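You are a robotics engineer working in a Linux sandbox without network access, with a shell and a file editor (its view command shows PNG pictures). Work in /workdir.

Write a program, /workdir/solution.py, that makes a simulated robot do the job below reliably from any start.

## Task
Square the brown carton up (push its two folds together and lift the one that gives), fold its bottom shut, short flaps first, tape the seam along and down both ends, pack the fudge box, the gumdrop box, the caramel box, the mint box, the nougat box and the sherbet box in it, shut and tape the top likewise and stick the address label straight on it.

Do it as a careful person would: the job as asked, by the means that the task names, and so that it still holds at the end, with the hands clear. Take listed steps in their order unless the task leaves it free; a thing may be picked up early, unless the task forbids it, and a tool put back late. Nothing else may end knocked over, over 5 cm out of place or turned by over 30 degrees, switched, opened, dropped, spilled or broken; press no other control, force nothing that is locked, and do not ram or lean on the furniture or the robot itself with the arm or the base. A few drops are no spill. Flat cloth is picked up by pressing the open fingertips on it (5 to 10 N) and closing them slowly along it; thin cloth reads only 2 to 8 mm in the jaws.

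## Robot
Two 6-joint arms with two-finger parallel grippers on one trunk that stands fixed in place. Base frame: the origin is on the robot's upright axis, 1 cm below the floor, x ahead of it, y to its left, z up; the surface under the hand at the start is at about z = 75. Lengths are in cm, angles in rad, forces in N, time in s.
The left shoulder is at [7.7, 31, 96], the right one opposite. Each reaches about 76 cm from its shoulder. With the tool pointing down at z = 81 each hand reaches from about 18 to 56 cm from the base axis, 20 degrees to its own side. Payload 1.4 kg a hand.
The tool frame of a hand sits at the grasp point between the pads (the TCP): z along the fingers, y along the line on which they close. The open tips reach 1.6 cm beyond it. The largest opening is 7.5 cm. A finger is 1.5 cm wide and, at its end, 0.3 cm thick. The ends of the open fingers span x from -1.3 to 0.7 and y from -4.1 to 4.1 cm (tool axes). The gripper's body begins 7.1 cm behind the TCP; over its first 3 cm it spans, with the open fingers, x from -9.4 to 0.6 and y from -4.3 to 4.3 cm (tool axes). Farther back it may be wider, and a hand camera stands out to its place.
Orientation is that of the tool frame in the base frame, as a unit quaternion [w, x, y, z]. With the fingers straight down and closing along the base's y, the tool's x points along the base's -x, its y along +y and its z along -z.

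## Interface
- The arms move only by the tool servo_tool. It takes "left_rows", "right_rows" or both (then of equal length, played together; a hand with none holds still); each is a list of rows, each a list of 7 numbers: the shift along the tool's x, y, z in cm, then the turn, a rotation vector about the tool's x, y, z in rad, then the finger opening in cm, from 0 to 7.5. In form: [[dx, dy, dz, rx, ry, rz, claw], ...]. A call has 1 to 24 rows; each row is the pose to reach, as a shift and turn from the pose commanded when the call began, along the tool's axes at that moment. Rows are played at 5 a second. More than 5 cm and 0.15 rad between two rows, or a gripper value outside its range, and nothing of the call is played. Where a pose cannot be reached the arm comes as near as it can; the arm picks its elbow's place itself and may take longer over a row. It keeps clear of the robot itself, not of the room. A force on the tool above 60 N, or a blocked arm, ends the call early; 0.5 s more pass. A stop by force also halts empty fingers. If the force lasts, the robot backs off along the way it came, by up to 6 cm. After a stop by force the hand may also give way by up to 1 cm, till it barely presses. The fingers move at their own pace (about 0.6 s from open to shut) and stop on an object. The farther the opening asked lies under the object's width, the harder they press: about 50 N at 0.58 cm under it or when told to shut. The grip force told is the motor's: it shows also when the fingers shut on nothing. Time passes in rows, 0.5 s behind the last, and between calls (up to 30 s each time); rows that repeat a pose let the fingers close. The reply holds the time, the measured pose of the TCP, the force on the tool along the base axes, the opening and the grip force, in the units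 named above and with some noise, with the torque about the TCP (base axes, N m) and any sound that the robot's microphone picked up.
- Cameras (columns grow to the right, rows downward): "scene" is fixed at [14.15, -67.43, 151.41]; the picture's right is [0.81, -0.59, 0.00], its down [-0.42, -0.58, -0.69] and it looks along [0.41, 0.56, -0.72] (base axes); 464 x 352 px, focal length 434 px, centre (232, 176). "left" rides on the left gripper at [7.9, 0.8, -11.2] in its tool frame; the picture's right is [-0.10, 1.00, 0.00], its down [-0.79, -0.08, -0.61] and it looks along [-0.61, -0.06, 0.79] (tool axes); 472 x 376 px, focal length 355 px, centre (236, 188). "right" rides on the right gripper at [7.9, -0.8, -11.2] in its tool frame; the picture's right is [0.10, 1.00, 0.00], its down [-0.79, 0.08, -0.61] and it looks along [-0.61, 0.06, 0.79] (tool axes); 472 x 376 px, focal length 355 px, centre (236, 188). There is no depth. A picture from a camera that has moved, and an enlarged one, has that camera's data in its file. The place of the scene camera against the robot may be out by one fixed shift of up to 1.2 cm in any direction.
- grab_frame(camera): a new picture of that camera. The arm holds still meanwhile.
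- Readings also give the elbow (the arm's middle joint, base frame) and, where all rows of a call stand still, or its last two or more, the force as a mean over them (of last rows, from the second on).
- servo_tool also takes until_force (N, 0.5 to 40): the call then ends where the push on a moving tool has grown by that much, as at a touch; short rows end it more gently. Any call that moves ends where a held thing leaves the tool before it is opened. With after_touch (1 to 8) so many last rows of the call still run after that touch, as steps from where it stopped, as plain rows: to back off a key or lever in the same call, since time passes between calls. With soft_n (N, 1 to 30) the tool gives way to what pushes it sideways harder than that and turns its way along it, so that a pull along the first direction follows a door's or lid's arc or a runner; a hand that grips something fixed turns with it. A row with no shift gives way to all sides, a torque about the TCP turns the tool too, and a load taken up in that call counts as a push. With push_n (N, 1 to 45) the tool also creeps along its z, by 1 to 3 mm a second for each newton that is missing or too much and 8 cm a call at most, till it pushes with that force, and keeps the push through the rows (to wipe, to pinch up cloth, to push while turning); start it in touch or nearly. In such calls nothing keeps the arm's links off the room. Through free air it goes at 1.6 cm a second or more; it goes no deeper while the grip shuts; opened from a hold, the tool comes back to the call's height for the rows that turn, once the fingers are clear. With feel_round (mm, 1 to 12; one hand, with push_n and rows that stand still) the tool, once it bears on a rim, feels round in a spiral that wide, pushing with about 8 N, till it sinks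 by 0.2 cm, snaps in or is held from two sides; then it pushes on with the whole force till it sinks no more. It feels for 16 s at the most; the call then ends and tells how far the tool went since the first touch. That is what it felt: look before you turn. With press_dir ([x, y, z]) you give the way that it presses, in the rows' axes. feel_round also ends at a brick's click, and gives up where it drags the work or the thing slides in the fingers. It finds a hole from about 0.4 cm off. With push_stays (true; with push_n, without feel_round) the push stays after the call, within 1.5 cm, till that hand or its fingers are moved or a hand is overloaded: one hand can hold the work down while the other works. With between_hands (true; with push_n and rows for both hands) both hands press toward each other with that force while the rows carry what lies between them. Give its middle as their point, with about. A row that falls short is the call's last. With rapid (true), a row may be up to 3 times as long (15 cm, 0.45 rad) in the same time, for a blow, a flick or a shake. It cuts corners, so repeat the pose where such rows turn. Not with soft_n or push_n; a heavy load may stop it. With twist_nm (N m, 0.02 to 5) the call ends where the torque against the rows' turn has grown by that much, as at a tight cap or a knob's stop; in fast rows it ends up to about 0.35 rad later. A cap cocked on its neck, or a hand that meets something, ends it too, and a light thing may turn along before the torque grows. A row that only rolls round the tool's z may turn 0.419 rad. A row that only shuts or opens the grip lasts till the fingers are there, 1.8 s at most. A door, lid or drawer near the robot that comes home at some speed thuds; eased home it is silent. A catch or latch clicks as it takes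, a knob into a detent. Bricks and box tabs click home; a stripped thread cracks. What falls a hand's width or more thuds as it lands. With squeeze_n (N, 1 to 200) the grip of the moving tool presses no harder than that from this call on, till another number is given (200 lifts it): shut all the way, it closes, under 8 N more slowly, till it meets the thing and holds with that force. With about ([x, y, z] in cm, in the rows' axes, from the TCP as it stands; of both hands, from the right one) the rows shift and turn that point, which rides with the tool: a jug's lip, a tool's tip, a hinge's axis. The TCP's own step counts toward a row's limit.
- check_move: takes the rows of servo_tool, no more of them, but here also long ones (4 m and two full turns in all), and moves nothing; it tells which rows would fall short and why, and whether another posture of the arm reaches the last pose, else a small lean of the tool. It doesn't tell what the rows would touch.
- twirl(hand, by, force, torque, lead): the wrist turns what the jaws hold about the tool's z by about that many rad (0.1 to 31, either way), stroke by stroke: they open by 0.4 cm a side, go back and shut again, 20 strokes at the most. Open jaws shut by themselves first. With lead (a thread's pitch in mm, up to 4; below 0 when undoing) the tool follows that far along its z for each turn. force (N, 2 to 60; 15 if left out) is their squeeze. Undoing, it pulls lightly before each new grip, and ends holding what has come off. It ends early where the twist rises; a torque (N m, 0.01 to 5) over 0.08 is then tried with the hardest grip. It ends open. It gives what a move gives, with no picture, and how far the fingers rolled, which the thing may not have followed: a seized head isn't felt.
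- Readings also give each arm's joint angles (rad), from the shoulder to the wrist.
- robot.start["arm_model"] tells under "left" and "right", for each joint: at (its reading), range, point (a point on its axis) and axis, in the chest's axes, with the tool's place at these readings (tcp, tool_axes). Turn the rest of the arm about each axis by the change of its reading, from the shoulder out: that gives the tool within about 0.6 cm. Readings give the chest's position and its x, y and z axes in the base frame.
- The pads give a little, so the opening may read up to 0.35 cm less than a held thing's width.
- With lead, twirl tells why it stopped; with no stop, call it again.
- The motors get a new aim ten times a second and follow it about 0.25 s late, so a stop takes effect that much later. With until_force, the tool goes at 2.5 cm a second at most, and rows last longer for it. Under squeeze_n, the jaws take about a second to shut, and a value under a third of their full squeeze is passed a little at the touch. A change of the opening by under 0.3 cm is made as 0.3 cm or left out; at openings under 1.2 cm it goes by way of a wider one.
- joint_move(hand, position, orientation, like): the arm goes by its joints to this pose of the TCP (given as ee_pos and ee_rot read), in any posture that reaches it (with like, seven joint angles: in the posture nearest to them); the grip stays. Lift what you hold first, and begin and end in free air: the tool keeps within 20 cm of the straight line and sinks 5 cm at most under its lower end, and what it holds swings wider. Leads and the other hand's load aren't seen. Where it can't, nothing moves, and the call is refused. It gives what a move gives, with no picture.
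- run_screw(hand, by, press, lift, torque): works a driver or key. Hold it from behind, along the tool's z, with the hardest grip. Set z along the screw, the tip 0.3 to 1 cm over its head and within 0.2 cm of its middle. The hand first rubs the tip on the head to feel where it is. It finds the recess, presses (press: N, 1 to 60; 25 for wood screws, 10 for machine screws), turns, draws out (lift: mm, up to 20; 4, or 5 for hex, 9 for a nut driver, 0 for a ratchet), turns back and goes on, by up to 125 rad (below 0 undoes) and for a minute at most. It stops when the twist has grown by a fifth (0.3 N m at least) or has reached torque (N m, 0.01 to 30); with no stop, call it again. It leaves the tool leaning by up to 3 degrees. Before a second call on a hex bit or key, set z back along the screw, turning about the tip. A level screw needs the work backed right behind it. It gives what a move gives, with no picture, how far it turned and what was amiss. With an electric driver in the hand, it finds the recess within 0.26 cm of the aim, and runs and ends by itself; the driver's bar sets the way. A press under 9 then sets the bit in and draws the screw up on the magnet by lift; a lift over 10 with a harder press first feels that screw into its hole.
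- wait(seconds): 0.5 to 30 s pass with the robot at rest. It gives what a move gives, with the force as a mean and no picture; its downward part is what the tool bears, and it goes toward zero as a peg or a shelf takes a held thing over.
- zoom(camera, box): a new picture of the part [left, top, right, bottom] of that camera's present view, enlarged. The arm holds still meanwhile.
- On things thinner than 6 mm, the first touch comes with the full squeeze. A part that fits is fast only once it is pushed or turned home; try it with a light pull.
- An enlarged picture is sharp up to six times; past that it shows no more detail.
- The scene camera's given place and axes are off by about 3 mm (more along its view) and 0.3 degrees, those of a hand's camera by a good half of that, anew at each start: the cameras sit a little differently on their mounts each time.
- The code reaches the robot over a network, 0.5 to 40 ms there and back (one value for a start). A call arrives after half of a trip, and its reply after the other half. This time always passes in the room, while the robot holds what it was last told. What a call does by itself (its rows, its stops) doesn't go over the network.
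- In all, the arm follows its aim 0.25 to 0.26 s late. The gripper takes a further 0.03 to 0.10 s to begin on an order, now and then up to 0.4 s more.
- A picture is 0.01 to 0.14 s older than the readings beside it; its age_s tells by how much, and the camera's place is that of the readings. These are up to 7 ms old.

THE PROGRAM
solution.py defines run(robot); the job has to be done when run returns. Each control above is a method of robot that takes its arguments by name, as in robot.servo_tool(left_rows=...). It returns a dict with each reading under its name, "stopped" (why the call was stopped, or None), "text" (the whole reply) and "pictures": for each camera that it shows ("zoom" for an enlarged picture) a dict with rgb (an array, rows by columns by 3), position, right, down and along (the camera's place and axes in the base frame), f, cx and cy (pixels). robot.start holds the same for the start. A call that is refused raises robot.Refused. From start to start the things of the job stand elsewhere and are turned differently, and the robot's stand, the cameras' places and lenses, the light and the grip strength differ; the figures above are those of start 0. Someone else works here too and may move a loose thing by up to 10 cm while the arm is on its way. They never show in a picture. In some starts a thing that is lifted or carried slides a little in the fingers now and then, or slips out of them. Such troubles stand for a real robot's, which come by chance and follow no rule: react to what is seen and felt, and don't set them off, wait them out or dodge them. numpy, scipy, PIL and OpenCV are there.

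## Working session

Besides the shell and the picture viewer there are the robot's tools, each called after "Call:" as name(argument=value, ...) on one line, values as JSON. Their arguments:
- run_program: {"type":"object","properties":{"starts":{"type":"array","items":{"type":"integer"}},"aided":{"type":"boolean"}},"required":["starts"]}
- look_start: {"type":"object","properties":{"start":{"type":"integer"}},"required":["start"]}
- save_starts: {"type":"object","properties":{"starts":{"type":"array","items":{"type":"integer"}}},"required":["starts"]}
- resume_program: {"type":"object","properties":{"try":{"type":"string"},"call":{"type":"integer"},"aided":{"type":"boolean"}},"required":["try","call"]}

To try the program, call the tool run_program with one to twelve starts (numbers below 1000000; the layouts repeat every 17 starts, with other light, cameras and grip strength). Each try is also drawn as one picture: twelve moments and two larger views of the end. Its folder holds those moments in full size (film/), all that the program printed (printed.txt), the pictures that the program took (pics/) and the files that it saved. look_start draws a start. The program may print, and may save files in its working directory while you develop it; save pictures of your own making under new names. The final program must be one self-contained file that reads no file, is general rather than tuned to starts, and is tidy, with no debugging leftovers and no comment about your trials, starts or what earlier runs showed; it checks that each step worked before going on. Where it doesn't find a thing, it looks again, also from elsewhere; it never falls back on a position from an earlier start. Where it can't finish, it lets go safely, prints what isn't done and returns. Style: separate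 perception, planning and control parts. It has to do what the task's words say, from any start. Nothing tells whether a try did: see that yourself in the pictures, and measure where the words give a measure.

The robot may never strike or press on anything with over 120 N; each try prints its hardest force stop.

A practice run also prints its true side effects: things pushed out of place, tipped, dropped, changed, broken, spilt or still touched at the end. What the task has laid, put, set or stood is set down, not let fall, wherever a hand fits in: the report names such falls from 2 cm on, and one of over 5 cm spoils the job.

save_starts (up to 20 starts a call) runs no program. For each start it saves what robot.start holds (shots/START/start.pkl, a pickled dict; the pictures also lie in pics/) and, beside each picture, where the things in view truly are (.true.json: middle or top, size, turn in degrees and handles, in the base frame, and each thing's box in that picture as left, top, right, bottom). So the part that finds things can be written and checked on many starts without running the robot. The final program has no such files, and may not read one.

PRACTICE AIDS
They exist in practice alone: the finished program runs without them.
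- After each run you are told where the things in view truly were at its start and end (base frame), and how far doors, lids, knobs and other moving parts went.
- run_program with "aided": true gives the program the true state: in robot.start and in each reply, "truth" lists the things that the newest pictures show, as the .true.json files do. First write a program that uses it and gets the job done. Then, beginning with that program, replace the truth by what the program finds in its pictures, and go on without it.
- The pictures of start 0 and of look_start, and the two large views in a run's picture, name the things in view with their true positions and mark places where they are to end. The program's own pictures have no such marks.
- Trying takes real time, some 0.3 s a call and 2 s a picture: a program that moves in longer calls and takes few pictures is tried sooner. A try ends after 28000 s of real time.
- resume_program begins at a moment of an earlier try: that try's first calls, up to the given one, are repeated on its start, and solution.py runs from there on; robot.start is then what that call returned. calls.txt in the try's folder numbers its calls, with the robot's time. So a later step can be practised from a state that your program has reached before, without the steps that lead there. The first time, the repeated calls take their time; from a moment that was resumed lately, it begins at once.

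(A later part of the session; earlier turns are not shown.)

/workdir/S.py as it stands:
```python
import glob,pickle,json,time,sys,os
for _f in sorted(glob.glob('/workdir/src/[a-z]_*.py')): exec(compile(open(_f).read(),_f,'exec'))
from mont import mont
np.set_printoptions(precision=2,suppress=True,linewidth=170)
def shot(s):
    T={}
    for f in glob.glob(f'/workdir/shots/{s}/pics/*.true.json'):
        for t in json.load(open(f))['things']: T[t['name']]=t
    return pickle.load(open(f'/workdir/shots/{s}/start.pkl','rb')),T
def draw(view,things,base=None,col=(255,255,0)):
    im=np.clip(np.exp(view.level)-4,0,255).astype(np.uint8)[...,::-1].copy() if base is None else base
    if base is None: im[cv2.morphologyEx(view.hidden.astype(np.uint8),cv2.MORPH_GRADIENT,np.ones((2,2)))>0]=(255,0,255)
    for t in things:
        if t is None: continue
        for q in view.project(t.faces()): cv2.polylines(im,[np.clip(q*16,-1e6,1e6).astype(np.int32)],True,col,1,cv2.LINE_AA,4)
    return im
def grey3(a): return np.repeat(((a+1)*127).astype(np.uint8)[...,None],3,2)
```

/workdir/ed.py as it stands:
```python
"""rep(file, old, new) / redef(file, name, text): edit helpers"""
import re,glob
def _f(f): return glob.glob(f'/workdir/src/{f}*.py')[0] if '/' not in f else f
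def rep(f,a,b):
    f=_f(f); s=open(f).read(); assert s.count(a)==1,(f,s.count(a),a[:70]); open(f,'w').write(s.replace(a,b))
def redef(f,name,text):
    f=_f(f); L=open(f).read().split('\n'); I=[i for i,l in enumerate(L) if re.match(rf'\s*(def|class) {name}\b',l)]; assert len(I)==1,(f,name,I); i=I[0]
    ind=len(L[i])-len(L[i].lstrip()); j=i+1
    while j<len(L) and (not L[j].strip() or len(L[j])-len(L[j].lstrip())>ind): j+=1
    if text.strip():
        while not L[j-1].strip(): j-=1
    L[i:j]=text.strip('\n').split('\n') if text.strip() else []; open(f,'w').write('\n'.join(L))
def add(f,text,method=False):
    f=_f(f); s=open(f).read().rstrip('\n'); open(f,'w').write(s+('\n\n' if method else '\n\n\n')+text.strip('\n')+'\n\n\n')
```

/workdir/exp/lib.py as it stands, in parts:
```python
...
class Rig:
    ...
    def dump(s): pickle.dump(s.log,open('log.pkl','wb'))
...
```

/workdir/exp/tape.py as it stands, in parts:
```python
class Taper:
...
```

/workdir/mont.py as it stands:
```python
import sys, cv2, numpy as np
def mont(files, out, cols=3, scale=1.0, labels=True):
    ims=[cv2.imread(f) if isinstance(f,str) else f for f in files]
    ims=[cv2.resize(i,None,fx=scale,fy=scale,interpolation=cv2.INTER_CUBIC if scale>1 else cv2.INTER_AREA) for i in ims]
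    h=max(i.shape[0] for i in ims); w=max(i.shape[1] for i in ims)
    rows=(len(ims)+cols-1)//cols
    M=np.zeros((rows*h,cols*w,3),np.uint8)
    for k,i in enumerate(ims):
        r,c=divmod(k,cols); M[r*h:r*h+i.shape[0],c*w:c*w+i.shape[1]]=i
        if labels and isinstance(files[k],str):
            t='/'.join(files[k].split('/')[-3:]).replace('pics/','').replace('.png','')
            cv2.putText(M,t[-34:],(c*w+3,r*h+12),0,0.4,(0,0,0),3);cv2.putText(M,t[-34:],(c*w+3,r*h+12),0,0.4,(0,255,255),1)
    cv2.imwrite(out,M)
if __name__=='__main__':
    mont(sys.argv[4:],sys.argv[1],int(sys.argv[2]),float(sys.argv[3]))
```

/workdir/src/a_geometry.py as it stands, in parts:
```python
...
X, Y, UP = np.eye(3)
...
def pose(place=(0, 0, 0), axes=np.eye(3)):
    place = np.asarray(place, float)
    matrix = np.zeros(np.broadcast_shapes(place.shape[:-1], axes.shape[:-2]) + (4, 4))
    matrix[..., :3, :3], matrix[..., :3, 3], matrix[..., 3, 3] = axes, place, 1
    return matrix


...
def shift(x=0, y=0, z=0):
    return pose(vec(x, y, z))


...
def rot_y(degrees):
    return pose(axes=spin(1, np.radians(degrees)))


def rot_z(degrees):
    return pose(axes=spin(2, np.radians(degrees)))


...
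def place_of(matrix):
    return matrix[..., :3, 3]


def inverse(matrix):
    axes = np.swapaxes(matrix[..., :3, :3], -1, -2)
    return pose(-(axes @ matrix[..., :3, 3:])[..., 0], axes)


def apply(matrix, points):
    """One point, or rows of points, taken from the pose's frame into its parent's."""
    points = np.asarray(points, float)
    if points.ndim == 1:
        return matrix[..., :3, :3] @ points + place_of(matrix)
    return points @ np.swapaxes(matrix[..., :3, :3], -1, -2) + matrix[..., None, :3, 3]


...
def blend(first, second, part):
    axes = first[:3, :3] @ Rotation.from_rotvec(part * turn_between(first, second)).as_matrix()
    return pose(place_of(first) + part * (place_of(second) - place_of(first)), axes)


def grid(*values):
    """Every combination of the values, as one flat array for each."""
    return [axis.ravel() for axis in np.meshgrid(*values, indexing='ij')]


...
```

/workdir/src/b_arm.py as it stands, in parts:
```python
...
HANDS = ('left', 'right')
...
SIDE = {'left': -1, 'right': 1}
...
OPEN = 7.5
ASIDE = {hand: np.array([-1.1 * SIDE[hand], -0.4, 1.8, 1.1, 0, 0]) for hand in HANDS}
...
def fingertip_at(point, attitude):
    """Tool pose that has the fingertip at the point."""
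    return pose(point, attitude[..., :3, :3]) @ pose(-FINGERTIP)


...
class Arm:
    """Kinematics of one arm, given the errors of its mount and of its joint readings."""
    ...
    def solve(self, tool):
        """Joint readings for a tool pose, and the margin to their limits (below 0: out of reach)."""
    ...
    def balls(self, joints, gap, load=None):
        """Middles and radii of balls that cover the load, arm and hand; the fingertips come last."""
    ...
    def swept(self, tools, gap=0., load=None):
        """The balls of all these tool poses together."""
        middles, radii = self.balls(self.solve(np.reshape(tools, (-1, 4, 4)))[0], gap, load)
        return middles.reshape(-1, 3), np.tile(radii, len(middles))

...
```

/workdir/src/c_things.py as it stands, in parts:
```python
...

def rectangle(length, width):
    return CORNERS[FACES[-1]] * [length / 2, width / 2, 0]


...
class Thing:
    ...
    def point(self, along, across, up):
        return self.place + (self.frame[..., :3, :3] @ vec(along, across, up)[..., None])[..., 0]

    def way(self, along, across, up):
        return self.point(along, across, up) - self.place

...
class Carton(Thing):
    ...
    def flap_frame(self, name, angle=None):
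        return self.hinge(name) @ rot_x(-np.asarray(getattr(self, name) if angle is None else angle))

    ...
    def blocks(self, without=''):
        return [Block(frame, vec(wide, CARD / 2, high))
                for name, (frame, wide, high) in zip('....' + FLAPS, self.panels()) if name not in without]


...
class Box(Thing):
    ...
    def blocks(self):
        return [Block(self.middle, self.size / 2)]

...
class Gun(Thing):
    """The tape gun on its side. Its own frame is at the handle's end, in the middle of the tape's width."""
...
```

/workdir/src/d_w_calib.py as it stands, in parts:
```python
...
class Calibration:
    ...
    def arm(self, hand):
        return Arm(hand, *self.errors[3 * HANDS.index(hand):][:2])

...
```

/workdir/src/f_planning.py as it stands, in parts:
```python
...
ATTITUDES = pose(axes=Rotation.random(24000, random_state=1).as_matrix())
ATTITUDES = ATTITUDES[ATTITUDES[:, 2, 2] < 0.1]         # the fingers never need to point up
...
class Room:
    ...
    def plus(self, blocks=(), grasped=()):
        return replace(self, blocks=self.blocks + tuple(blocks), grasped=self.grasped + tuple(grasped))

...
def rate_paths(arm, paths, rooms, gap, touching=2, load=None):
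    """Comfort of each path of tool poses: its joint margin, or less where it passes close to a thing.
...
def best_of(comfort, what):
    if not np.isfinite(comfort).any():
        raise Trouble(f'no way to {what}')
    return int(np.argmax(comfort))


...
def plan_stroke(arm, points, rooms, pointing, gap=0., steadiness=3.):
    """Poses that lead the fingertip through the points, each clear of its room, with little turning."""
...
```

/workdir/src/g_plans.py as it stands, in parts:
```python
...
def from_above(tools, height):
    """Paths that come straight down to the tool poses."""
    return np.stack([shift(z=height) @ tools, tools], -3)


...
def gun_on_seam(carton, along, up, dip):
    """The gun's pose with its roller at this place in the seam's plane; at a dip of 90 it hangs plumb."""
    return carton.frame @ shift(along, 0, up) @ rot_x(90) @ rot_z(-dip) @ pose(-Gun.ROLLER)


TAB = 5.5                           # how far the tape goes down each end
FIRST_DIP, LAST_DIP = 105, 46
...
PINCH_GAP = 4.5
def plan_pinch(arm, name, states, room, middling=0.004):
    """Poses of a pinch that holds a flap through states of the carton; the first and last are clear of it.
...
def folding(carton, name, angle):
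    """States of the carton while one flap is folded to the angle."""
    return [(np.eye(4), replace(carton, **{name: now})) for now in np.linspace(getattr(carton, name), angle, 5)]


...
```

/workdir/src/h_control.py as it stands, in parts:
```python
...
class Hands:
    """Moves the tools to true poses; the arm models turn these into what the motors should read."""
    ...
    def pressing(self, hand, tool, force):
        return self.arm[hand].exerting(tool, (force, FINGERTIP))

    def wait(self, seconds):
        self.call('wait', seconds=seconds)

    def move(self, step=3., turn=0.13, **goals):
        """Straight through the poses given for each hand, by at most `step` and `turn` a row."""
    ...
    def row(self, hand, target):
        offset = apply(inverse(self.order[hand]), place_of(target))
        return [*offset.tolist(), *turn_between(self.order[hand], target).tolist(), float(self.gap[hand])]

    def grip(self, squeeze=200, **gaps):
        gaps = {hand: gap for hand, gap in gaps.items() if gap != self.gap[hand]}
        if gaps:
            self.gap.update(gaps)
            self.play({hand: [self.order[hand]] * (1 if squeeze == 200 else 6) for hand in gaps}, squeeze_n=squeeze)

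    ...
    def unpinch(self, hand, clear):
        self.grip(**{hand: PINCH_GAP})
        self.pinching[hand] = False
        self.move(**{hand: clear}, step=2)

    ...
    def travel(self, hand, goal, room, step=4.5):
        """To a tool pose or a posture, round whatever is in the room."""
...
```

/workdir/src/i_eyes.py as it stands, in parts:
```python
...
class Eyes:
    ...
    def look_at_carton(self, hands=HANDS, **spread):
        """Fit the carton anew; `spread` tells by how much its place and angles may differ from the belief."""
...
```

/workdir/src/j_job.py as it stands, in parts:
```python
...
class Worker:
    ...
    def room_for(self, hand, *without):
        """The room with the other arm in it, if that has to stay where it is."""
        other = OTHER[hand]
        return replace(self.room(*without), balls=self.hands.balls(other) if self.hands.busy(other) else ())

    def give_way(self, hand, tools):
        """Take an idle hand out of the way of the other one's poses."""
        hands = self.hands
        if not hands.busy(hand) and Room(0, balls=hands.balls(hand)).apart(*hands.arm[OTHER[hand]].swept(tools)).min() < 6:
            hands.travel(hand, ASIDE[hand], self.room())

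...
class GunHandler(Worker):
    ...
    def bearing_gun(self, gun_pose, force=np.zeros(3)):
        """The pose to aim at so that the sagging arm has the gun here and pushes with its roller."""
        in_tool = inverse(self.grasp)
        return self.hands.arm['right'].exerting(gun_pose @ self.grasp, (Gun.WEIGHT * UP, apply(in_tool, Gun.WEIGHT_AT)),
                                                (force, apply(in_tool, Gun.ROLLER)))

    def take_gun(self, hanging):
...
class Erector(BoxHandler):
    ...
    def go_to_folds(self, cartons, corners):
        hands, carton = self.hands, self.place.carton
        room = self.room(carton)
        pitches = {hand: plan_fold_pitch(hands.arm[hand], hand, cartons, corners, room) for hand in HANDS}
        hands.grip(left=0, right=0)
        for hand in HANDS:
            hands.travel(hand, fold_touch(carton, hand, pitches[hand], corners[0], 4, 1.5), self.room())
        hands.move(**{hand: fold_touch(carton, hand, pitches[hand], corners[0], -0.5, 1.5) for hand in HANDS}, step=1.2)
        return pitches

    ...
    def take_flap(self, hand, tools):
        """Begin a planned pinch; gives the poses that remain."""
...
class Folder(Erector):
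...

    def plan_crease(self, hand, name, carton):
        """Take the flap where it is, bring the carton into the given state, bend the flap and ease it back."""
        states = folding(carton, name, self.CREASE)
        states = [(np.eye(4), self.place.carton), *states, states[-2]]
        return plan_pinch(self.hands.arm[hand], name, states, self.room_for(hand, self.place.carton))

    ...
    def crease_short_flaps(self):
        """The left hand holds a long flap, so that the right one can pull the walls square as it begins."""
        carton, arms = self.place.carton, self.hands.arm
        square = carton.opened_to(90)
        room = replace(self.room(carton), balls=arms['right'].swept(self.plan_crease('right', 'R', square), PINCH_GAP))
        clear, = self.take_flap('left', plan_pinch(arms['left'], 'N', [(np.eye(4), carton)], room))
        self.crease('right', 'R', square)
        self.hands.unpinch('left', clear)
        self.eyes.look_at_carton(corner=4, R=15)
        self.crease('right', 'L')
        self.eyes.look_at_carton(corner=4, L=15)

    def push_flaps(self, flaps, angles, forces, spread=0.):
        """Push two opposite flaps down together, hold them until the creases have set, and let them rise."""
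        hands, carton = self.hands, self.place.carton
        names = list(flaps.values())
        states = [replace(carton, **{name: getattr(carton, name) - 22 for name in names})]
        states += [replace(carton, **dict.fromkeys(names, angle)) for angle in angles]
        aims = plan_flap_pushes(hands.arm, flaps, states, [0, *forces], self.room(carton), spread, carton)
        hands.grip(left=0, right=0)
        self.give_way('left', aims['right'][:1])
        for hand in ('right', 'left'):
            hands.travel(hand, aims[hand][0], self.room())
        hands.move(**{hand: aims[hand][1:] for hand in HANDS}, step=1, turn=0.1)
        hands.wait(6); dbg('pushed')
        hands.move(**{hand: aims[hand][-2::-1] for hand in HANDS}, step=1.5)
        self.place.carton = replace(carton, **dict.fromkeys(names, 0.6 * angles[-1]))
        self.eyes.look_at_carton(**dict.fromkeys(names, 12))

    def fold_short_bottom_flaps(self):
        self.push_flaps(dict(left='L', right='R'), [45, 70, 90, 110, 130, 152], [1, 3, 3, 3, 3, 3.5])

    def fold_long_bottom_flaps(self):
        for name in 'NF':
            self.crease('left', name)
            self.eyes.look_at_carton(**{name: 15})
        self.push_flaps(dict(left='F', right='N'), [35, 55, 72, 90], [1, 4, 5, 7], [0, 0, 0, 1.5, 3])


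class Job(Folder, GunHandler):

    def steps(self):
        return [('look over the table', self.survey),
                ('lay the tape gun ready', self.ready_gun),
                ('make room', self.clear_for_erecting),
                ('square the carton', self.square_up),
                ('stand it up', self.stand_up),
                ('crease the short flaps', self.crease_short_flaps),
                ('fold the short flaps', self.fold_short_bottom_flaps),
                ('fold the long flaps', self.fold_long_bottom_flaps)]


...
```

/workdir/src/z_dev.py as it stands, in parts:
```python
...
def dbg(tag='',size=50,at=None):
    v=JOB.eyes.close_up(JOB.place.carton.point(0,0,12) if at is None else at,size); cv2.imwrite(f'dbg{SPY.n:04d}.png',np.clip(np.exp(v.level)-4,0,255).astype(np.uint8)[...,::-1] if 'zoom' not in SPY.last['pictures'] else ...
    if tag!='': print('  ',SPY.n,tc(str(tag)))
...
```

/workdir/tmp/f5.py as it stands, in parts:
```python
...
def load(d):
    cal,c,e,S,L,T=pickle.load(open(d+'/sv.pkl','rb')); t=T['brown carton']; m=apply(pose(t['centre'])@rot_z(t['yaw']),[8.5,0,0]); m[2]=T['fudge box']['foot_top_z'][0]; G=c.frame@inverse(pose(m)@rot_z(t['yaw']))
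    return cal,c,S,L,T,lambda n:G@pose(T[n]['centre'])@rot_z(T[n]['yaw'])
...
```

View /workdir/tmp/m.png

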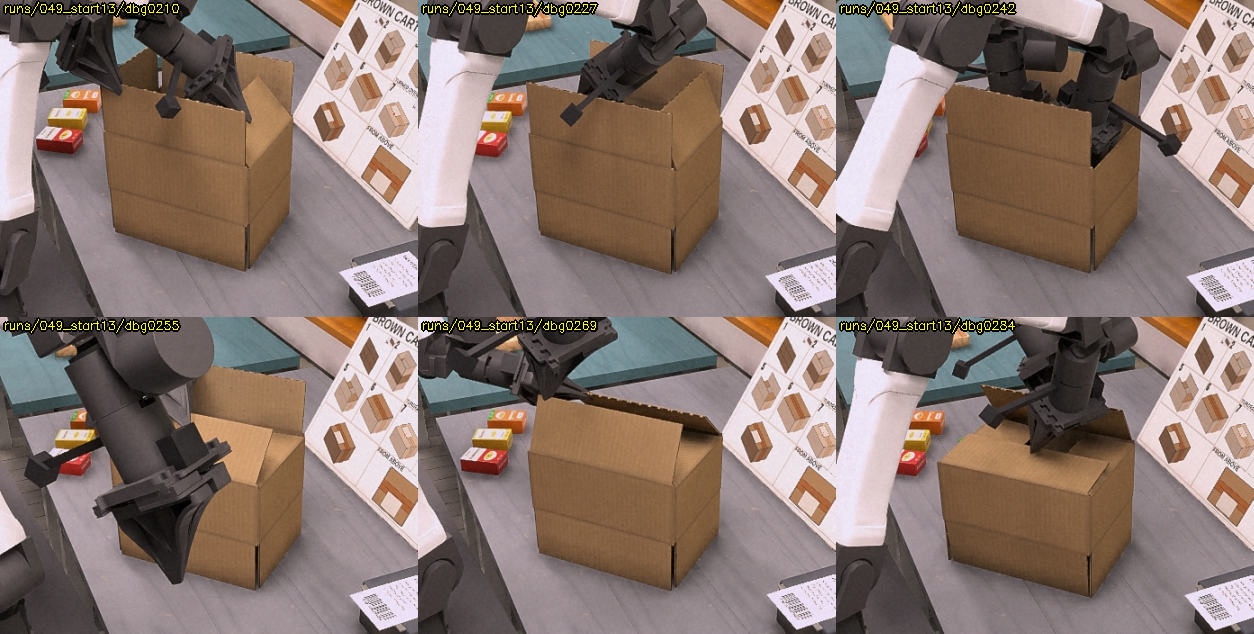

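```bash
cd /workdir
python3 - <<'E'
from ed import *
redef('g_','plan_flap_pushes','''
def plan_flap_push(arm, hand, name, states, rooms, along=0.):
    """Poses in which a shut fingertip hovers before a flap, and then has it in each later state of the carton."""
    frames = [states[0].flap_frame(name, getattr(states[0], name) - 22)] + [state.flap_frame(name) for state in states[1:]]
    points = [apply(frame, [0, -0.35, 6.6]) + states[0].way(along, 0, 0) for frame in frames]
    return plan_stroke(arm, points, [room.plus(state.blocks()) for room, state in zip(rooms, states)],
                       states[0].way(-0.5 * SIDE[hand], 0, -1))


def plan_seam_hold(arm, carton, room):
    """The open fingers with one tip on each shut long flap, near the left end."""
    along, pitch, skew, flip = grid([-6, -7.5, -9], np.arange(0, 51, 5), [0, -10, 10, -20, 20], [0, 180])
    tools = fingertip_at(carton.point(along, 0, carton.top), carton.frame @ rot_z(skew) @ rot_y(180 - pitch) @ rot_z(flip))
    comfort = rate_paths(arm, from_above(tools, 7), room, OPEN)
    return tools[best_of(comfort - 0.003 * np.abs(pitch - 25) - 0.004 * np.abs(skew), 'hold the flaps down')]
''')
redef('j_','push_flaps','''
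    def plan_push(self, hand, name, states, forces, rooms, along=0.):
        """The poses of a push on a flap, and the aims that give it these forces."""
        tools = plan_flap_push(self.hands.arm[hand], hand, name, states, rooms, along)
        return tools, np.array([self.hands.pressing(hand, tool, force * state.flap_frame(name)[:3, 1])
                                for tool, force, state in zip(tools, [0, *forces], states)])

    def push_short_flaps(self, angle):
        """Both at once, so that the carton stays put, and far enough that they spring back to about shut."""
        hands, carton = self.hands, self.place.carton
        angles = np.linspace(min(carton.L, carton.R) + 18, angle, 6)
        states = [carton] + [replace(carton, L=now, R=now) for now in angles]
        rooms, aims = [self.room(carton)] * len(states), {}
        for hand, name in zip(HANDS, 'LR'):
            tools, aims[hand] = self.plan_push(hand, name, states, [1, 3, 3, 3, 3, 3.5], rooms)
            rooms = [replace(room, balls=hands.arm[hand].swept(tool)) for room, tool in zip(rooms, tools)]
        hands.grip(left=0, right=0)
        self.give_way('left', aims['right'][:1])
        for hand in ('right', 'left'):
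            hands.travel(hand, aims[hand][0], self.room())
        hands.move(**{hand: aims[hand][1:] for hand in HANDS}, step=1, turn=0.1)
        hands.wait(6)
        hands.move(**{hand: aims[hand][-2::-1] for hand in HANDS}, step=1.5)
        self.place.carton = replace(carton, L=sprung_back(angle), R=sprung_back(angle))
        self.eyes.look_at_carton(L=12, R=12)

    def plan_shutting(self, hand, name, force):
        carton = self.place.carton
        states = [state for _, state in folding(carton, name, 90)]
        return self.plan_push(hand, name, states, [2, 4, 5, force], [self.room_for(hand, carton)] * 5, 3.5 * SIDE[hand])

    def shut_flap(self, hand, name, aims):
        """Push a creased long flap down and keep it there."""
        hands = self.hands
        hands.grip(**{hand: 0})
        hands.travel(hand, aims[0], self.room())
        hands.holding_down[hand] = True
        hands.move(**{hand: aims[1:]}, step=0.8, turn=0.1)
        self.place.carton = replace(self.place.carton, **{name: 90})

    def push_long_flaps(self):
        """While one hand pushes a flap down, the other keeps the carton from sliding away."""
        hands, carton = self.hands, self.place.carton
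        tools, far = self.plan_shutting('right', 'F', 14)
        room = replace(self.room(carton), balls=hands.arm['right'].swept(tools))
        bending = self.take_flap('left', self.plan_crease('left', 'N', replace(carton, F=90), room))
        self.shut_flap('right', 'F', far); dbg('F shut')
        self.bend('left', 'N', bending)
        _, near = self.plan_shutting('left', 'N', 7)
        self.shut_flap('left', 'N', near); dbg('N shut')
        hands.wait(6)
        hands.move(left=near[-2:0:-1], right=far[-2:0:-1], step=1.5)
        hands.holding_down.update(left=False, right=False)
        self.place.carton = replace(carton, N=sprung_back(90), F=sprung_back(90))
        self.eyes.look_at_carton(N=12, F=12)
''')
redef('j_','plan_crease','''
    def plan_crease(self, hand, name, carton, room):
        """Take the flap where it is, bring the carton into the given state, bend the flap and ease it back."""
        states = folding(carton, name, self.CREASE)
        return plan_pinch(self.hands.arm[hand], name, [(np.eye(4), self.place.carton), *states, states[-2]], room)
''')
redef('j_','crease','''
    def bend(self, hand, name, tools):
        hands = self.hands
        *tools, back, clear = tools
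        hands.move(**{hand: [hands.pressing(hand, tool, -3 * UP) for tool in tools]}, step=1, turn=0.07); dbg('creased ' + name)
        hands.wait(3)
        hands.move(**{hand: back}, step=1)
        self.place.carton = replace(self.place.carton, **{name: sprung_back(self.CREASE)})
        hands.unpinch(hand, clear)

    def crease(self, hand, name, carton=None):
        carton = carton or self.place.carton
        bending = self.take_flap(hand, self.plan_crease(hand, name, carton, self.room_for(hand, self.place.carton)))
        self.place.carton = carton
        self.bend(hand, name, bending)
''')
rep('j_',"""        room = replace(self.room(carton), balls=arms['right'].swept(self.plan_crease('right', 'R', square), PINCH_GAP))
""","""        room = self.room(carton)
        room = replace(room, balls=arms['right'].swept(self.plan_crease('right', 'R', square, room), PINCH_GAP))
""")
redef('j_','fold_short_bottom_flaps','''
    def fold_short_bottom_flaps(self):
        self.push_short_flaps(152)
''')
redef('j_','fold_long_bottom_flaps','''
    def fold_long_bottom_flaps(self):
        self.crease('left', 'F')
        self.eyes.look_at_carton(F=15)
        self.push_long_flaps()
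''')
rep('c_','''def rectangle(length''','''def sprung_back(angle):
    """Where a flap comes to rest after it has been held at the angle for some seconds."""
    return 0.64 * (angle - 9)


def rectangle(length''')
rep('j_','''class Job(Folder, GunHandler):
''','''class Taper(GunHandler):
    """Runs one strip of tape up the right end, along the seam and down the left end."""

    def roller(self):
        """The roller's place in the carton's frame, with heights counted from the shut flaps."""
        carton = self.place.carton
        return apply(inverse(carton.frame) @ self.hands.tool('right') @ inverse(self.grasp), Gun.ROLLER) - carton.top * UP

    def roller_aim(self, along, up, dip, push=0., press=0.):
        carton = self.place.carton
        return self.bearing_gun(pose(carton.way(*self.trim)) @ gun_on_seam(carton, along, carton.top + up, dip),
                                carton.way(push, 0, -press))

    def roll(self, *stations):
        """Lead the roller through the stations, then learn how far it has strayed from the seam."""
        self.hands.move(right=[self.roller_aim(*station) for station in stations], step=1, turn=0.08)
        self.trim[1] -= 0.7 * np.clip(self.roller()[1], -1, 1)
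        print('  ', np.round(stations[-1], 1), self.roller().round(1))

    def hold_down(self, tool, force, gap, height):
        hands = self.hands
        hands.grip(left=gap)
        hands.travel('left', shift(z=height) @ tool, self.room())
        hands.move(left=shift(z=height - 0.5) @ tool)
        tool = pose(place_of(tool - hands.tool('left')) * [1, 1, 0]) @ tool
        hands.holding_down['left'] = True
        hands.move(left=[hands.pressing('left', shift(z=part * height) @ tool, -share * force * UP)
                         for part, share in ((0.6, 0), (0.3, 0.4), (0, 1))], step=1)

    def lift_off(self, tool):
        self.hands.move(left=[tool, shift(z=5) @ tool], step=1.5)
        self.hands.holding_down['left'] = False

    def gun_room(self, stations):
        """The room for the left hand while the gun goes through the stations."""
        carton = self.place.carton
        tools = [gun_on_seam(carton, along, carton.top + up, dip) @ self.grasp for along, up, dip in stations]
        return replace(self.room(carton), balls=self.hands.arm['right'].swept(tools, 2.2, self.hands.load['right']))

    def fetch_gun(self):
        self.hands.travel('left', ASIDE['left'], self.room())
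        self.take_gun(hanging=True)
        self.trim = np.zeros(3)
        self.hands.travel('right', self.roller_aim(self.place.carton.end + 6, -TAB, FIRST_DIP), self.room(), step=3)
        dbg('gun', 60, self.hands.tool('right')[:3, 3] - 10 * UP)

    def tape_first_half(self):
        hands, carton, radius = self.hands, self.place.carton, Gun.ROLLER_RADIUS
        wall = carton.end + radius
        hold = plan_seam_hold(hands.arm['left'], carton, self.gun_room([(wall, radius, FIRST_DIP), (2, radius, FIRST_DIP)]))
        self.hold_down(hold, 16, OPEN, 7)
        self.place.carton = carton = replace(carton, N=90, F=90); dbg('held')
        self.roll((wall + 2, -TAB, FIRST_DIP))
        self.roll((wall + 1, -TAB, FIRST_DIP))
        self.roll((wall, -TAB, FIRST_DIP), (wall, -TAB, FIRST_DIP, -5.5))
        self.roll((wall, 1 - TAB, FIRST_DIP, -5.5, -1), (wall, -0.5, FIRST_DIP, -5.5, -1)); dbg('up')
        self.roll((wall, -0.5, FIRST_DIP, -2, -1))
        for up in np.arange(0.5, 3.1, 0.5):
            self.roll((wall, up, FIRST_DIP, -2, -1))
            if self.roller()[0] < carton.end - 0.3:
                break
        along = self.roller()[0]
        self.roll((along, radius, FIRST_DIP, -0.5, 9))
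        for along in np.linspace(along, 2, 3)[1:]:
            self.roll((along, radius, FIRST_DIP, -1, 9))
        dbg('half')
        self.lift_off(hold); dbg('off')

    def tape_second_half(self):
        hands, carton, radius = self.hands, self.place.carton, Gun.ROLLER_RADIUS
        wall = carton.end + radius
        stations = [(along, radius, dip) for along, dip in np.linspace((2, FIRST_DIP), (0.6 - carton.end, LAST_DIP), 5)]
        room = self.gun_room(stations + [(-wall, -TAB, LAST_DIP)]).plus(carton.blocks())
        hold = plan_stroke(hands.arm['left'], [carton.point(-8, 6.5, carton.top + up) for up in (4, 0)], [room] * 2, -UP, steadiness=30)[-1]
        self.hold_down(hold, 18, 0, 4); dbg('held')
        for station in stations[1:]:
            self.roll((*station, -1, 9))
        dbg('end')
        along = self.roller()[0]
        self.roll((along, radius, LAST_DIP), (-wall - 0.3, radius, LAST_DIP))
        self.roll((-wall - 0.3, -0.5, LAST_DIP))
        self.roll((-wall, -0.5, LAST_DIP, 5.5))
        self.roll((-wall, -TAB, LAST_DIP, 5.5, 1)); dbg('down')
        for dip in (42, 38, 34, 30):
            self.roll((-wall, -TAB, dip, 5.5))
        dbg('cut')
        self.roll((-wall, -TAB, LAST_DIP), (-wall - 3, -TAB, LAST_DIP)); dbg('away')
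        self.roll((-wall - 4, 7, 70)); dbg('up')
        self.lift_off(hold)


class Job(Folder, Taper):
''')
rep('j_',"self.fold_long_bottom_flaps)]","""self.fold_long_bottom_flaps),
                ('fetch the gun', self.fetch_gun),
                ('tape 1', self.tape_first_half),
                ('tape 2', self.tape_second_half)]""")
E
echo '{"until":9}' > dev.json; ./build; export PYTHONPATH=$PYTHONPATH:. OMP_NUM_THREADS=1 OPENBLAS_NUM_THREADS=1; python3 dry.py 13 4
```

```text
13 (46,-10,-55) 4s 
4 (46,-10,-55) 5s 
```

Call:
resume_program(try="049_start13", call=248, aided=true)

```text
start 13: the program ran to its end; ended at 584 s after 78 calls; force stops 0; side effects: parcel gun is still touched; picture: runs/050_start13/film.png
truly, at the start (base frame, cm): brown carton middle [40.6, -4.5, 73.3], turned -95.0 degrees; fudge box middle [58.2, 24.9, 74.7], turned 73.0 degrees; brown carton inside top [36.2, -4.1, 81.9], turned -95.0 degrees; gumdrop box middle [30.4, 27.7, 74.4], turned 48.0 degrees; caramel box middle [35.7, 16.3, 74.6], turned -63.0 degrees; mint box middle [46.1, 28.1, 74.2], turned 93.0 degrees; nougat box middle [65.1, 12.2, 74.4], turned 136.0 degrees; sherbet box middle [58.8, -7.6, 74.5], turned -169.0 degrees; address label middle [55.5, -41.4, 80.6], turned -95.0 degrees; brown carton left bottom flap middle [32.0, -0.2, 74.0], turned to 0.0 degrees (shut 90.0, open 0.0); brown carton left wall middle [40.9, -1.0, 74.0], turned to 2.0 degrees (shut 90.0, open 0.0); brown carton front bottom flap middle [31.3, -3.7, 73.3], turned to 0.0 degrees (shut 90.0, open 0.0); brown carton back bottom flap middle [29.8, -20.6, 74.2], turned to 0.0 degrees (shut 90.0, open 0.0); brown carton left top flap middle [49.9, -1.7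, 74.0], turned to 0.0 degrees (shut 90.0, open 0.0); brown carton right bottom flap middle [29.9, -24.1, 73.6], turned to -0.0 degrees (shut 90.0, open 0.0); brown carton back wall middle [39.2, -21.4, 74.2], turned to 178.0 degrees (shut 90.0, open 0.0)
truly, at the end (base frame, cm): brown carton middle [33.7, -11.9, 86.7], turned -64.0 degrees; fudge box middle [58.2, 24.9, 74.7], turned 73.0 degrees; brown carton inside top [41.5, -8.2, 91.2], turned -64.0 degrees; gumdrop box middle [30.4, 27.7, 74.4], turned 48.0 degrees; caramel box middle [39.7, 41.2, 74.6], turned -120.0 degrees; mint box middle [46.1, 28.1, 74.2], turned 93.0 degrees; sherbet box middle [34.4, 34.9, 74.5], turned 60.0 degrees; address label middle [55.5, -41.4, 80.6], turned -95.0 degrees; brown carton left bottom flap middle [38.1, -1.3, 91.0], turned to 95.2 degrees (shut 90.0, open 0.0); red tape gun middle [46.7, -18.1, 104.8], turned 128.0 degrees; brown carton back bottom flap middle [45.6, -6.7, 91.8], turned to 90.4 degrees (shut 90.0, open 0.0); brown carton front bottom flap middle [37.5, -10.1, 91.8], turned to 90.4 degrees (shut 90.0, open 0.0); brown carton left wall middle [36.3, 2.6, 86.7], turned to 88.4 degrees (shut 90.0, open 0.0); brown carton back wall middle [49.5, -4.8, 86.7], turned to 91.6 degrees (shut 90.0, open 0.0); brown carton right bottom flap middle [45.1, -15.5, 91.1], turned to 94.2 degrees (shut 90.0, open 0.0); brown carton left top flap middle [36.3, 2.6, 77.7], turned to 0.1 degrees (shut 90.0, open 0.0)
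truly, parts that move: brown carton left bottom flap turns from 90 (shut) to 0 (open) degrees: 0 at the start, 0 to 156 on the way, 95.2 at the end; brown carton left wall turns from 90 (shut) to 0 (open) degrees: 2 at the start, 2 to 91.3 on the way, 88.4 at the end; brown carton front bottom flap turns from 90 (shut) to 0 (open) degrees: 0 at the start, -0.1 to 90.5 on the way, 90.4 at the end; brown carton back bottom flap turns from 90 (shut) to 0 (open) degrees: 0 at the start, -5.2 to 90.4 on the way, 90.4 at the end; brown carton left top flap turns from 90 (shut) to 0 (open) degrees: 0 at the start, 0 to 0.1 on the way, 0.1 at the end; brown carton right bottom flap turns from 90 (shut) to 0 (open) degrees: -0 at the start, -0.1 to 156.8 on the way, 94.2 at the end; brown carton back wall turns from 90 (shut) to 0 (open) degrees: 178 at the start, 88.7 to 178 on the way, 91.6 at the end; brown carton front top flap turns from 90 (shut) to 0 (open) degrees: 1 at the start, 0 to 1.1 on the way, 1 at the end
   254 creased F T(44.1,-7.5,-53) t0 c88 bb48 bt2 lb94 rb94
  263 see(44.2,-7.3,-52) c88 R98 F26 L95 | T(44.1,-7.4,-53) t0 c88 bb25 lb94 rb94
   270 F shut T(43.3,-8.2,-54) t0 c88 bb85 fb2 lb94 rb94
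   272 creased N T(43.0,-8.4,-54) t0 c88 bb87 fb49 lb94 rb94
   280 N shut T(42.7,-8.5,-54) t0 c88 bb90 fb90 lb94 rb94
   [283] left hand out of reach, approached as far as the arm can: row 4 (row 4: the arm would meet the other arm; short by 0.7 cm and 0.017 rad)
  287 see(42.1,-8.1,-65) c88 N54 R98 F55 L95 | T(42.0,-8.2,-64) t0 c88 bb54 fb53 lb94 rb94
#7 fold the long  @287 3s
   303 gun T(42.0,-8.2,-64) t0 c88 bb54 fb53 lb94 rb94
#8 fetch the gun @303 1s
   308 held T(41.9,-8.2,-64) t0 c88 bb90 fb90 lb94 rb94
   [ 15.6  -5.5 105. ] [15.8  0.1 -5.7]
   [ 14.6  -5.5 105. ] [14.8 -0.  -5.7]
   [ 13.6  -5.5 105.   -5.5] [13.3 -0.1 -5.4]
   [ 13.6  -0.5 105.   -5.5  -1. ] [13.3  0.1 -0.8]
   313 up T(41.9,-8.2,-64) t0 c88 bb90 fb90 lb94 rb94
   [ 13.6  -0.5 105.   -2.   -1. ] [13.5  0.2 -0.6]
   [ 13.6   0.5 105.   -2.   -1. ] [13.5  0.2  0.2]
   [ 13.6   1.  105.   -2.   -1. ] [13.   0.1  1.1]
   [ 13.6   1.5 105.   -2.   -1. ] [12.6 -0.1  1.6]
   [ 13.6   2.  105.   -2.   -1. ] [12.1 -0.5  2. ]
   [ 13.6   2.5 105.   -2.   -1. ] [12.1 -0.1  3.1]
   [ 13.6   3.  105.   -2.   -1. ] [12.  -0.1  3.6]
   [ 12.    1.2 105.   -0.5   9. ] [11.4 -0.6  1.3]
   [  7.    1.2 105.   -1.    9. ] [ 6.5 -0.   1.3]
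   [  2.    1.2 105.   -1.    9. ] [ 1.8 -0.1  1.4]
   324 half T(41.9,-8.2,-64) t0 c88 bb90 fb90 lb95 rb94
   326 off T(41.9,-8.2,-64) t0 c88 bb90 fb90 lb95 rb94
#9 tape 1 @326 0s
```

```bash
cd /workdir && ./dm 050 3 0.9
```

```text
(no output)
```

View /workdir/tmp/m.png

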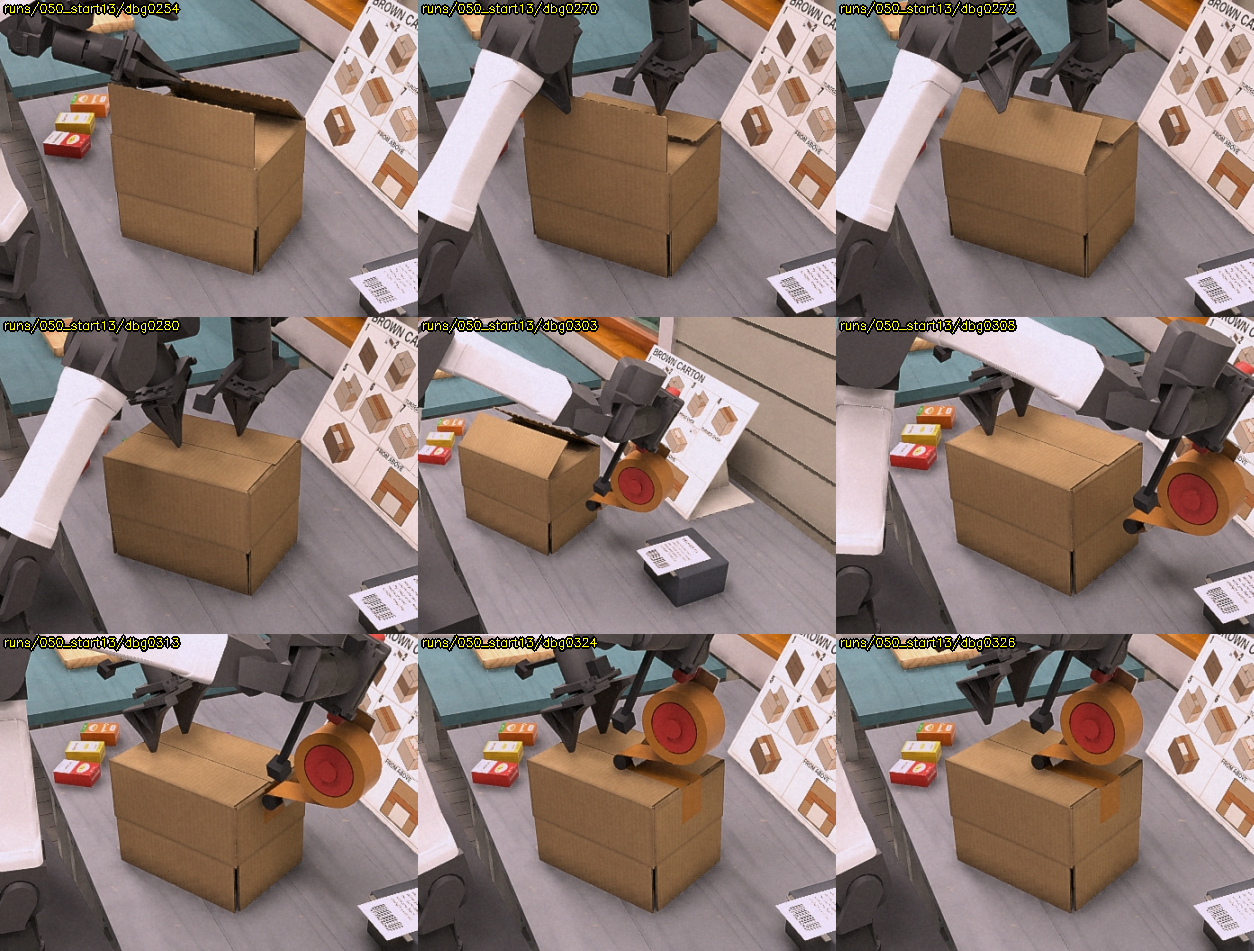

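```bash
cd /workdir && echo '{}' > dev.json; ./build
```

```text
(no output)
```

Call:
resume_program(try="050_start13", call=326, aided=true)

```text
start 13: the program ran to its end; ended at 618 s after 25 calls; force stops 0; side effects: parcel gun is still touched; picture: runs/051_start13/film.png
truly, at the start (base frame, cm): brown carton middle [40.6, -4.5, 73.3], turned -95.0 degrees; fudge box middle [58.2, 24.9, 74.7], turned 73.0 degrees; brown carton inside top [36.2, -4.1, 81.9], turned -95.0 degrees; gumdrop box middle [30.4, 27.7, 74.4], turned 48.0 degrees; caramel box middle [35.7, 16.3, 74.6], turned -63.0 degrees; mint box middle [46.1, 28.1, 74.2], turned 93.0 degrees; nougat box middle [65.1, 12.2, 74.4], turned 136.0 degrees; sherbet box middle [58.8, -7.6, 74.5], turned -169.0 degrees; address label middle [55.5, -41.4, 80.6], turned -95.0 degrees; brown carton left bottom flap middle [32.0, -0.2, 74.0], turned to 0.0 degrees (shut 90.0, open 0.0); brown carton left wall middle [40.9, -1.0, 74.0], turned to 2.0 degrees (shut 90.0, open 0.0); brown carton front bottom flap middle [31.3, -3.7, 73.3], turned to 0.0 degrees (shut 90.0, open 0.0); brown carton back bottom flap middle [29.8, -20.6, 74.2], turned to 0.0 degrees (shut 90.0, open 0.0); brown carton left top flap middle [49.9, -1.7, 74.0], turned to 0.0 degrees (shut 90.0, open 0.0); brown carton right bottom flap middle [29.9, -24.1, 73.6], turned to -0.0 degrees (shut 90.0, open 0.0); brown carton back wall middle [39.2, -21.4, 74.2], turned to 178.0 degrees (shut 90.0, open 0.0)
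truly, at the end (base frame, cm): brown carton middle [33.6, -12.0, 86.7], turned -64.0 degrees; brown carton inside top [41.4, -8.2, 91.2], turned -64.0 degrees; gumdrop box middle [30.4, 27.7, 74.4], turned 48.0 degrees; caramel box middle [39.7, 41.2, 74.6], turned -120.0 degrees; nougat box middle [65.1, 12.2, 74.4], turned 136.0 degrees; sherbet box middle [34.4, 34.9, 74.5], turned 60.0 degrees; address label middle [55.5, -41.4, 80.6], turned -95.0 degrees; red tape gun middle [38.1, 0.4, 105.3], turned -80.0 degrees; brown carton left bottom flap middle [38.0, -1.4, 91.1], turned to 93.6 degrees (shut 90.0, open 0.0); brown carton back bottom flap middle [45.6, -6.7, 91.8], turned to 90.4 degrees (shut 90.0, open 0.0); brown carton left wall middle [36.3, 2.6, 86.7], turned to 88.3 degrees (shut 90.0, open 0.0); brown carton back wall middle [49.5, -4.9, 86.7], turned to 91.7 degrees (shut 90.0, open 0.0); brown carton front bottom flap middle [37.5, -10.1, 91.8], turned to 90.4 degrees (shut 90.0, open 0.0); brown carton right bottom flap middle [45.1, -15.5, 91.1], turned to 94.2 degrees (shut 90.0, open 0.0); brown carton back top flap middle [49.4, -4.9, 77.4], turned to 0.9 degrees (shut 90.0, open 0.0); brown carton right wall middle [46.8, -19.4, 86.7], turned to 88.3 degrees (shut 90.0, open 0.0)
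truly, parts that move: brown carton left bottom flap turns from 90 (shut) to 0 (open) degrees: 0 at the start, 0 to 95.2 on the way, 93.6 at the end; brown carton left wall turns from 90 (shut) to 0 (open) degrees: 2 at the start, 2 to 88.7 on the way, 88.3 at the end; brown carton front bottom flap turns from 90 (shut) to 0 (open) degrees: 0 at the start, -0.1 to 90.5 on the way, 90.4 at the end; brown carton back bottom flap turns from 90 (shut) to 0 (open) degrees: 0 at the start, -5.2 to 90.4 on the way, 90.4 at the end; brown carton left top flap turns from 90 (shut) to 0 (open) degrees: 0 at the start, 0 to 0 on the way, 0 at the end; brown carton right bottom flap turns from 90 (shut) to 0 (open) degrees: -0 at the start, -0 to 94.3 on the way, 94.2 at the end; brown carton back wall turns from 90 (shut) to 0 (open) degrees: 178 at the start, 91.3 to 178 on the way, 91.7 at the end; brown carton right wall turns from 90 (shut) to 0 (open) degrees: 88.7 at the start, 87.7 to 88.7 on the way, 88.3 at the end
   331 held T(41.9,-8.2,-64) t0 c88 bb90 fb90 lb94 rb94
   [-1.4  1.2 90.2 -1.   9. ] [-2.1  0.2  1.4]
   [-4.9  1.2 75.5 -1.   9. ] [-5.3  0.1  1.5]
   [-8.3  1.2 60.8 -1.   9. ] [-9.1  0.3  1.4]
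   [335] right hand out of reach, approached as far as the arm can: row 4 (row 4: the arm would meet the other arm; short by 0.4 cm and 0.0 rad)
   [-11.8   1.2  46.   -1.    9. ] [-10.6   0.3   1.4]
   336 end T(41.9,-8.2,-64) t0 c88 bb90 fb90 lb94 rb94
   [-13.9   1.2  46. ] [-9.6 -0.8  2.5]
   [-13.9  -0.5  46. ] [-10.1  -0.3   1.5]
   [339] heard: snap
   [-13.6  -0.5  46.    5.5] [-3.7 -2.3  2.4]
   [-13.6  -5.5  46.    5.5   1. ] [-2.1 -1.8  1. ]
   341 down T(41.9,-8.2,-64) t0 c88 bb90 fb90 lb94 rb94
   [-13.6  -5.5  42.    5.5] [-1.5 -1.9  1. ]
   [343] right hand out of reach, approached as far as the arm can: row 1 (row 1: the arm would meet the other arm; short by 0.8 cm and 0.035 rad)
   [-13.6  -5.5  38.    5.5] [-1.5 -1.9  1. ]
   [344] right hand out of reach, approached as far as the arm can: row 1 (row 1: the arm would meet the other arm; short by 0.8 cm and 0.035 rad)
   [-13.6  -5.5  34.    5.5] [-1.5 -1.9  1. ]
   [345] right hand out of reach, approached as far as the arm can: row 1 (row 1: the arm would meet the other arm; short by 0.8 cm and 0.035 rad)
   [-13.6  -5.5  30.    5.5] [-1.5 -1.9  1. ]
   346 cut T(41.9,-8.2,-64) t0 c88 bb90 fb90 lb94 rb94
   [347] right hand out of reach, approached as far as the arm can: row 1 (row 1: the arm would meet the other arm; short by 0.5 cm and 0.052 rad)
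   [-16.6  -5.5  46. ] [-1.6 -2.   1. ]
   348 away T(41.9,-8.2,-64) t0 c88 bb90 fb90 lb94 rb94
   [349] right hand out of reach, approached as far as the arm can: row 1 (row 1: the arm would meet the other arm; short by 1.0 cm and 0.017 rad)
   [-17.6   7.   70. ] [-1.5 -1.9  1. ]
   350 up T(41.9,-8.2,-64) t0 c88 bb90 fb90 lb94 rb94
#10 tape 2 @351 1s
```

```bash
cd /workdir && ./dm 051 3 0.9
```

```text
(no output)
```

View /workdir/tmp/m.png

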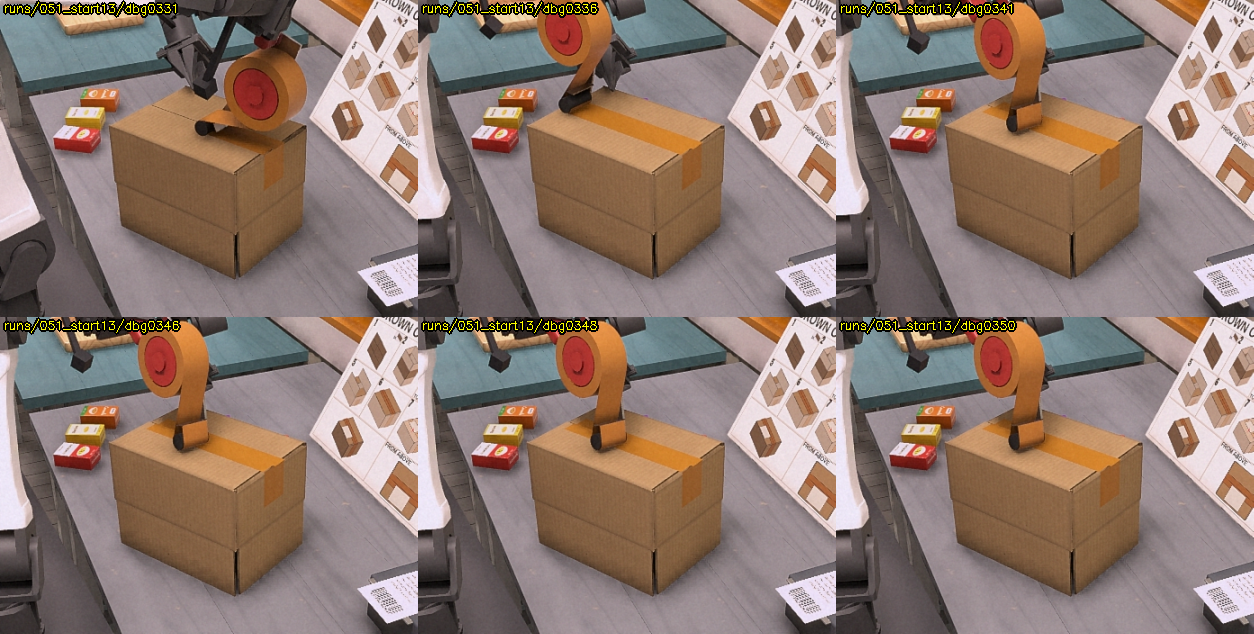

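```bash
cd /workdir
cat > tmp/guard_gen.py <<'E'
from S import *
import pickle
st=pickle.load(open('shots/13/start.pkl','rb'))
A={h:Arm(h) for h in HANDS}
def rp(h):
    w,x,y,z=st[f'{h}_ee_rot']; return pose(st[f'{h}_ee_pos'],Rotation.from_quat([x,y,z,w]).as_matrix())
T0={h:rp(h) for h in HANDS}; rng=np.random.default_rng(0); C={}
for h in HANDS:
    P=pose(rng.uniform([25,-20,90],[55,20,115],(12000,3)),ATTITUDES[:12000,:3,:3]); q,m=A[h].solve(P); P=P[m>.15]; C[h]=[]
    for T in P[:1500]:
        q,m=A[h].solve(np.array([blend(T0[h],T,p) for p in np.linspace(.1,1,10)]))
        if m.min()>.08 and np.abs(np.diff(q,axis=0)).max()<.6: C[h].append((T,A[h].balls(q,0)))
out=[]
while len(out)<900:
    (a,(ma,ra)),(b,(mb,rb))=(C[h][rng.integers(len(C[h]))] for h in HANDS)
    d=(cdist(ma[-1],mb[-1])-ra[:,None]-rb).min()
    if not -1<d<6: continue
    ds=[(cdist(x,y)-ra[:,None]-rb).min() for x,y in zip(ma,mb)]
    if min(ds[:-1])>d+1 and min(ds[:-3])>7: out.append((a,b))
pickle.dump(out,open('tmp/guard_in.pkl','wb')); print(len(C['left']),len(C['right']))
E
export PYTHONPATH=$PYTHONPATH:. OMP_NUM_THREADS=1 OPENBLAS_NUM_THREADS=1; python3 tmp/guard_gen.py
cat > tmp/guard_run.py <<'E'
def run(robot):
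    H=Hands(robot); H.grip(left=0,right=0); out=[]
    for a,b in pickle.load(open('/workdir/tmp/guard_in.pkl','rb')):
        try: t=robot.check_move(left_rows=[H.row('left',a)],right_rows=[H.row('right',b)])['text']
        except robot.Refused as e: t='REF '+str(e)
        out.append((a,b,t))
    pickle.dump(out,open('guard.pkl','wb')); print(sum('other arm' in o[2] for o in out)); print(out[0][2][:300]); print(next(o[2] for o in out if 'other arm' in o[2])[:500])
E
./build tmp/guard_run.py
```

```text
1397 1066
```

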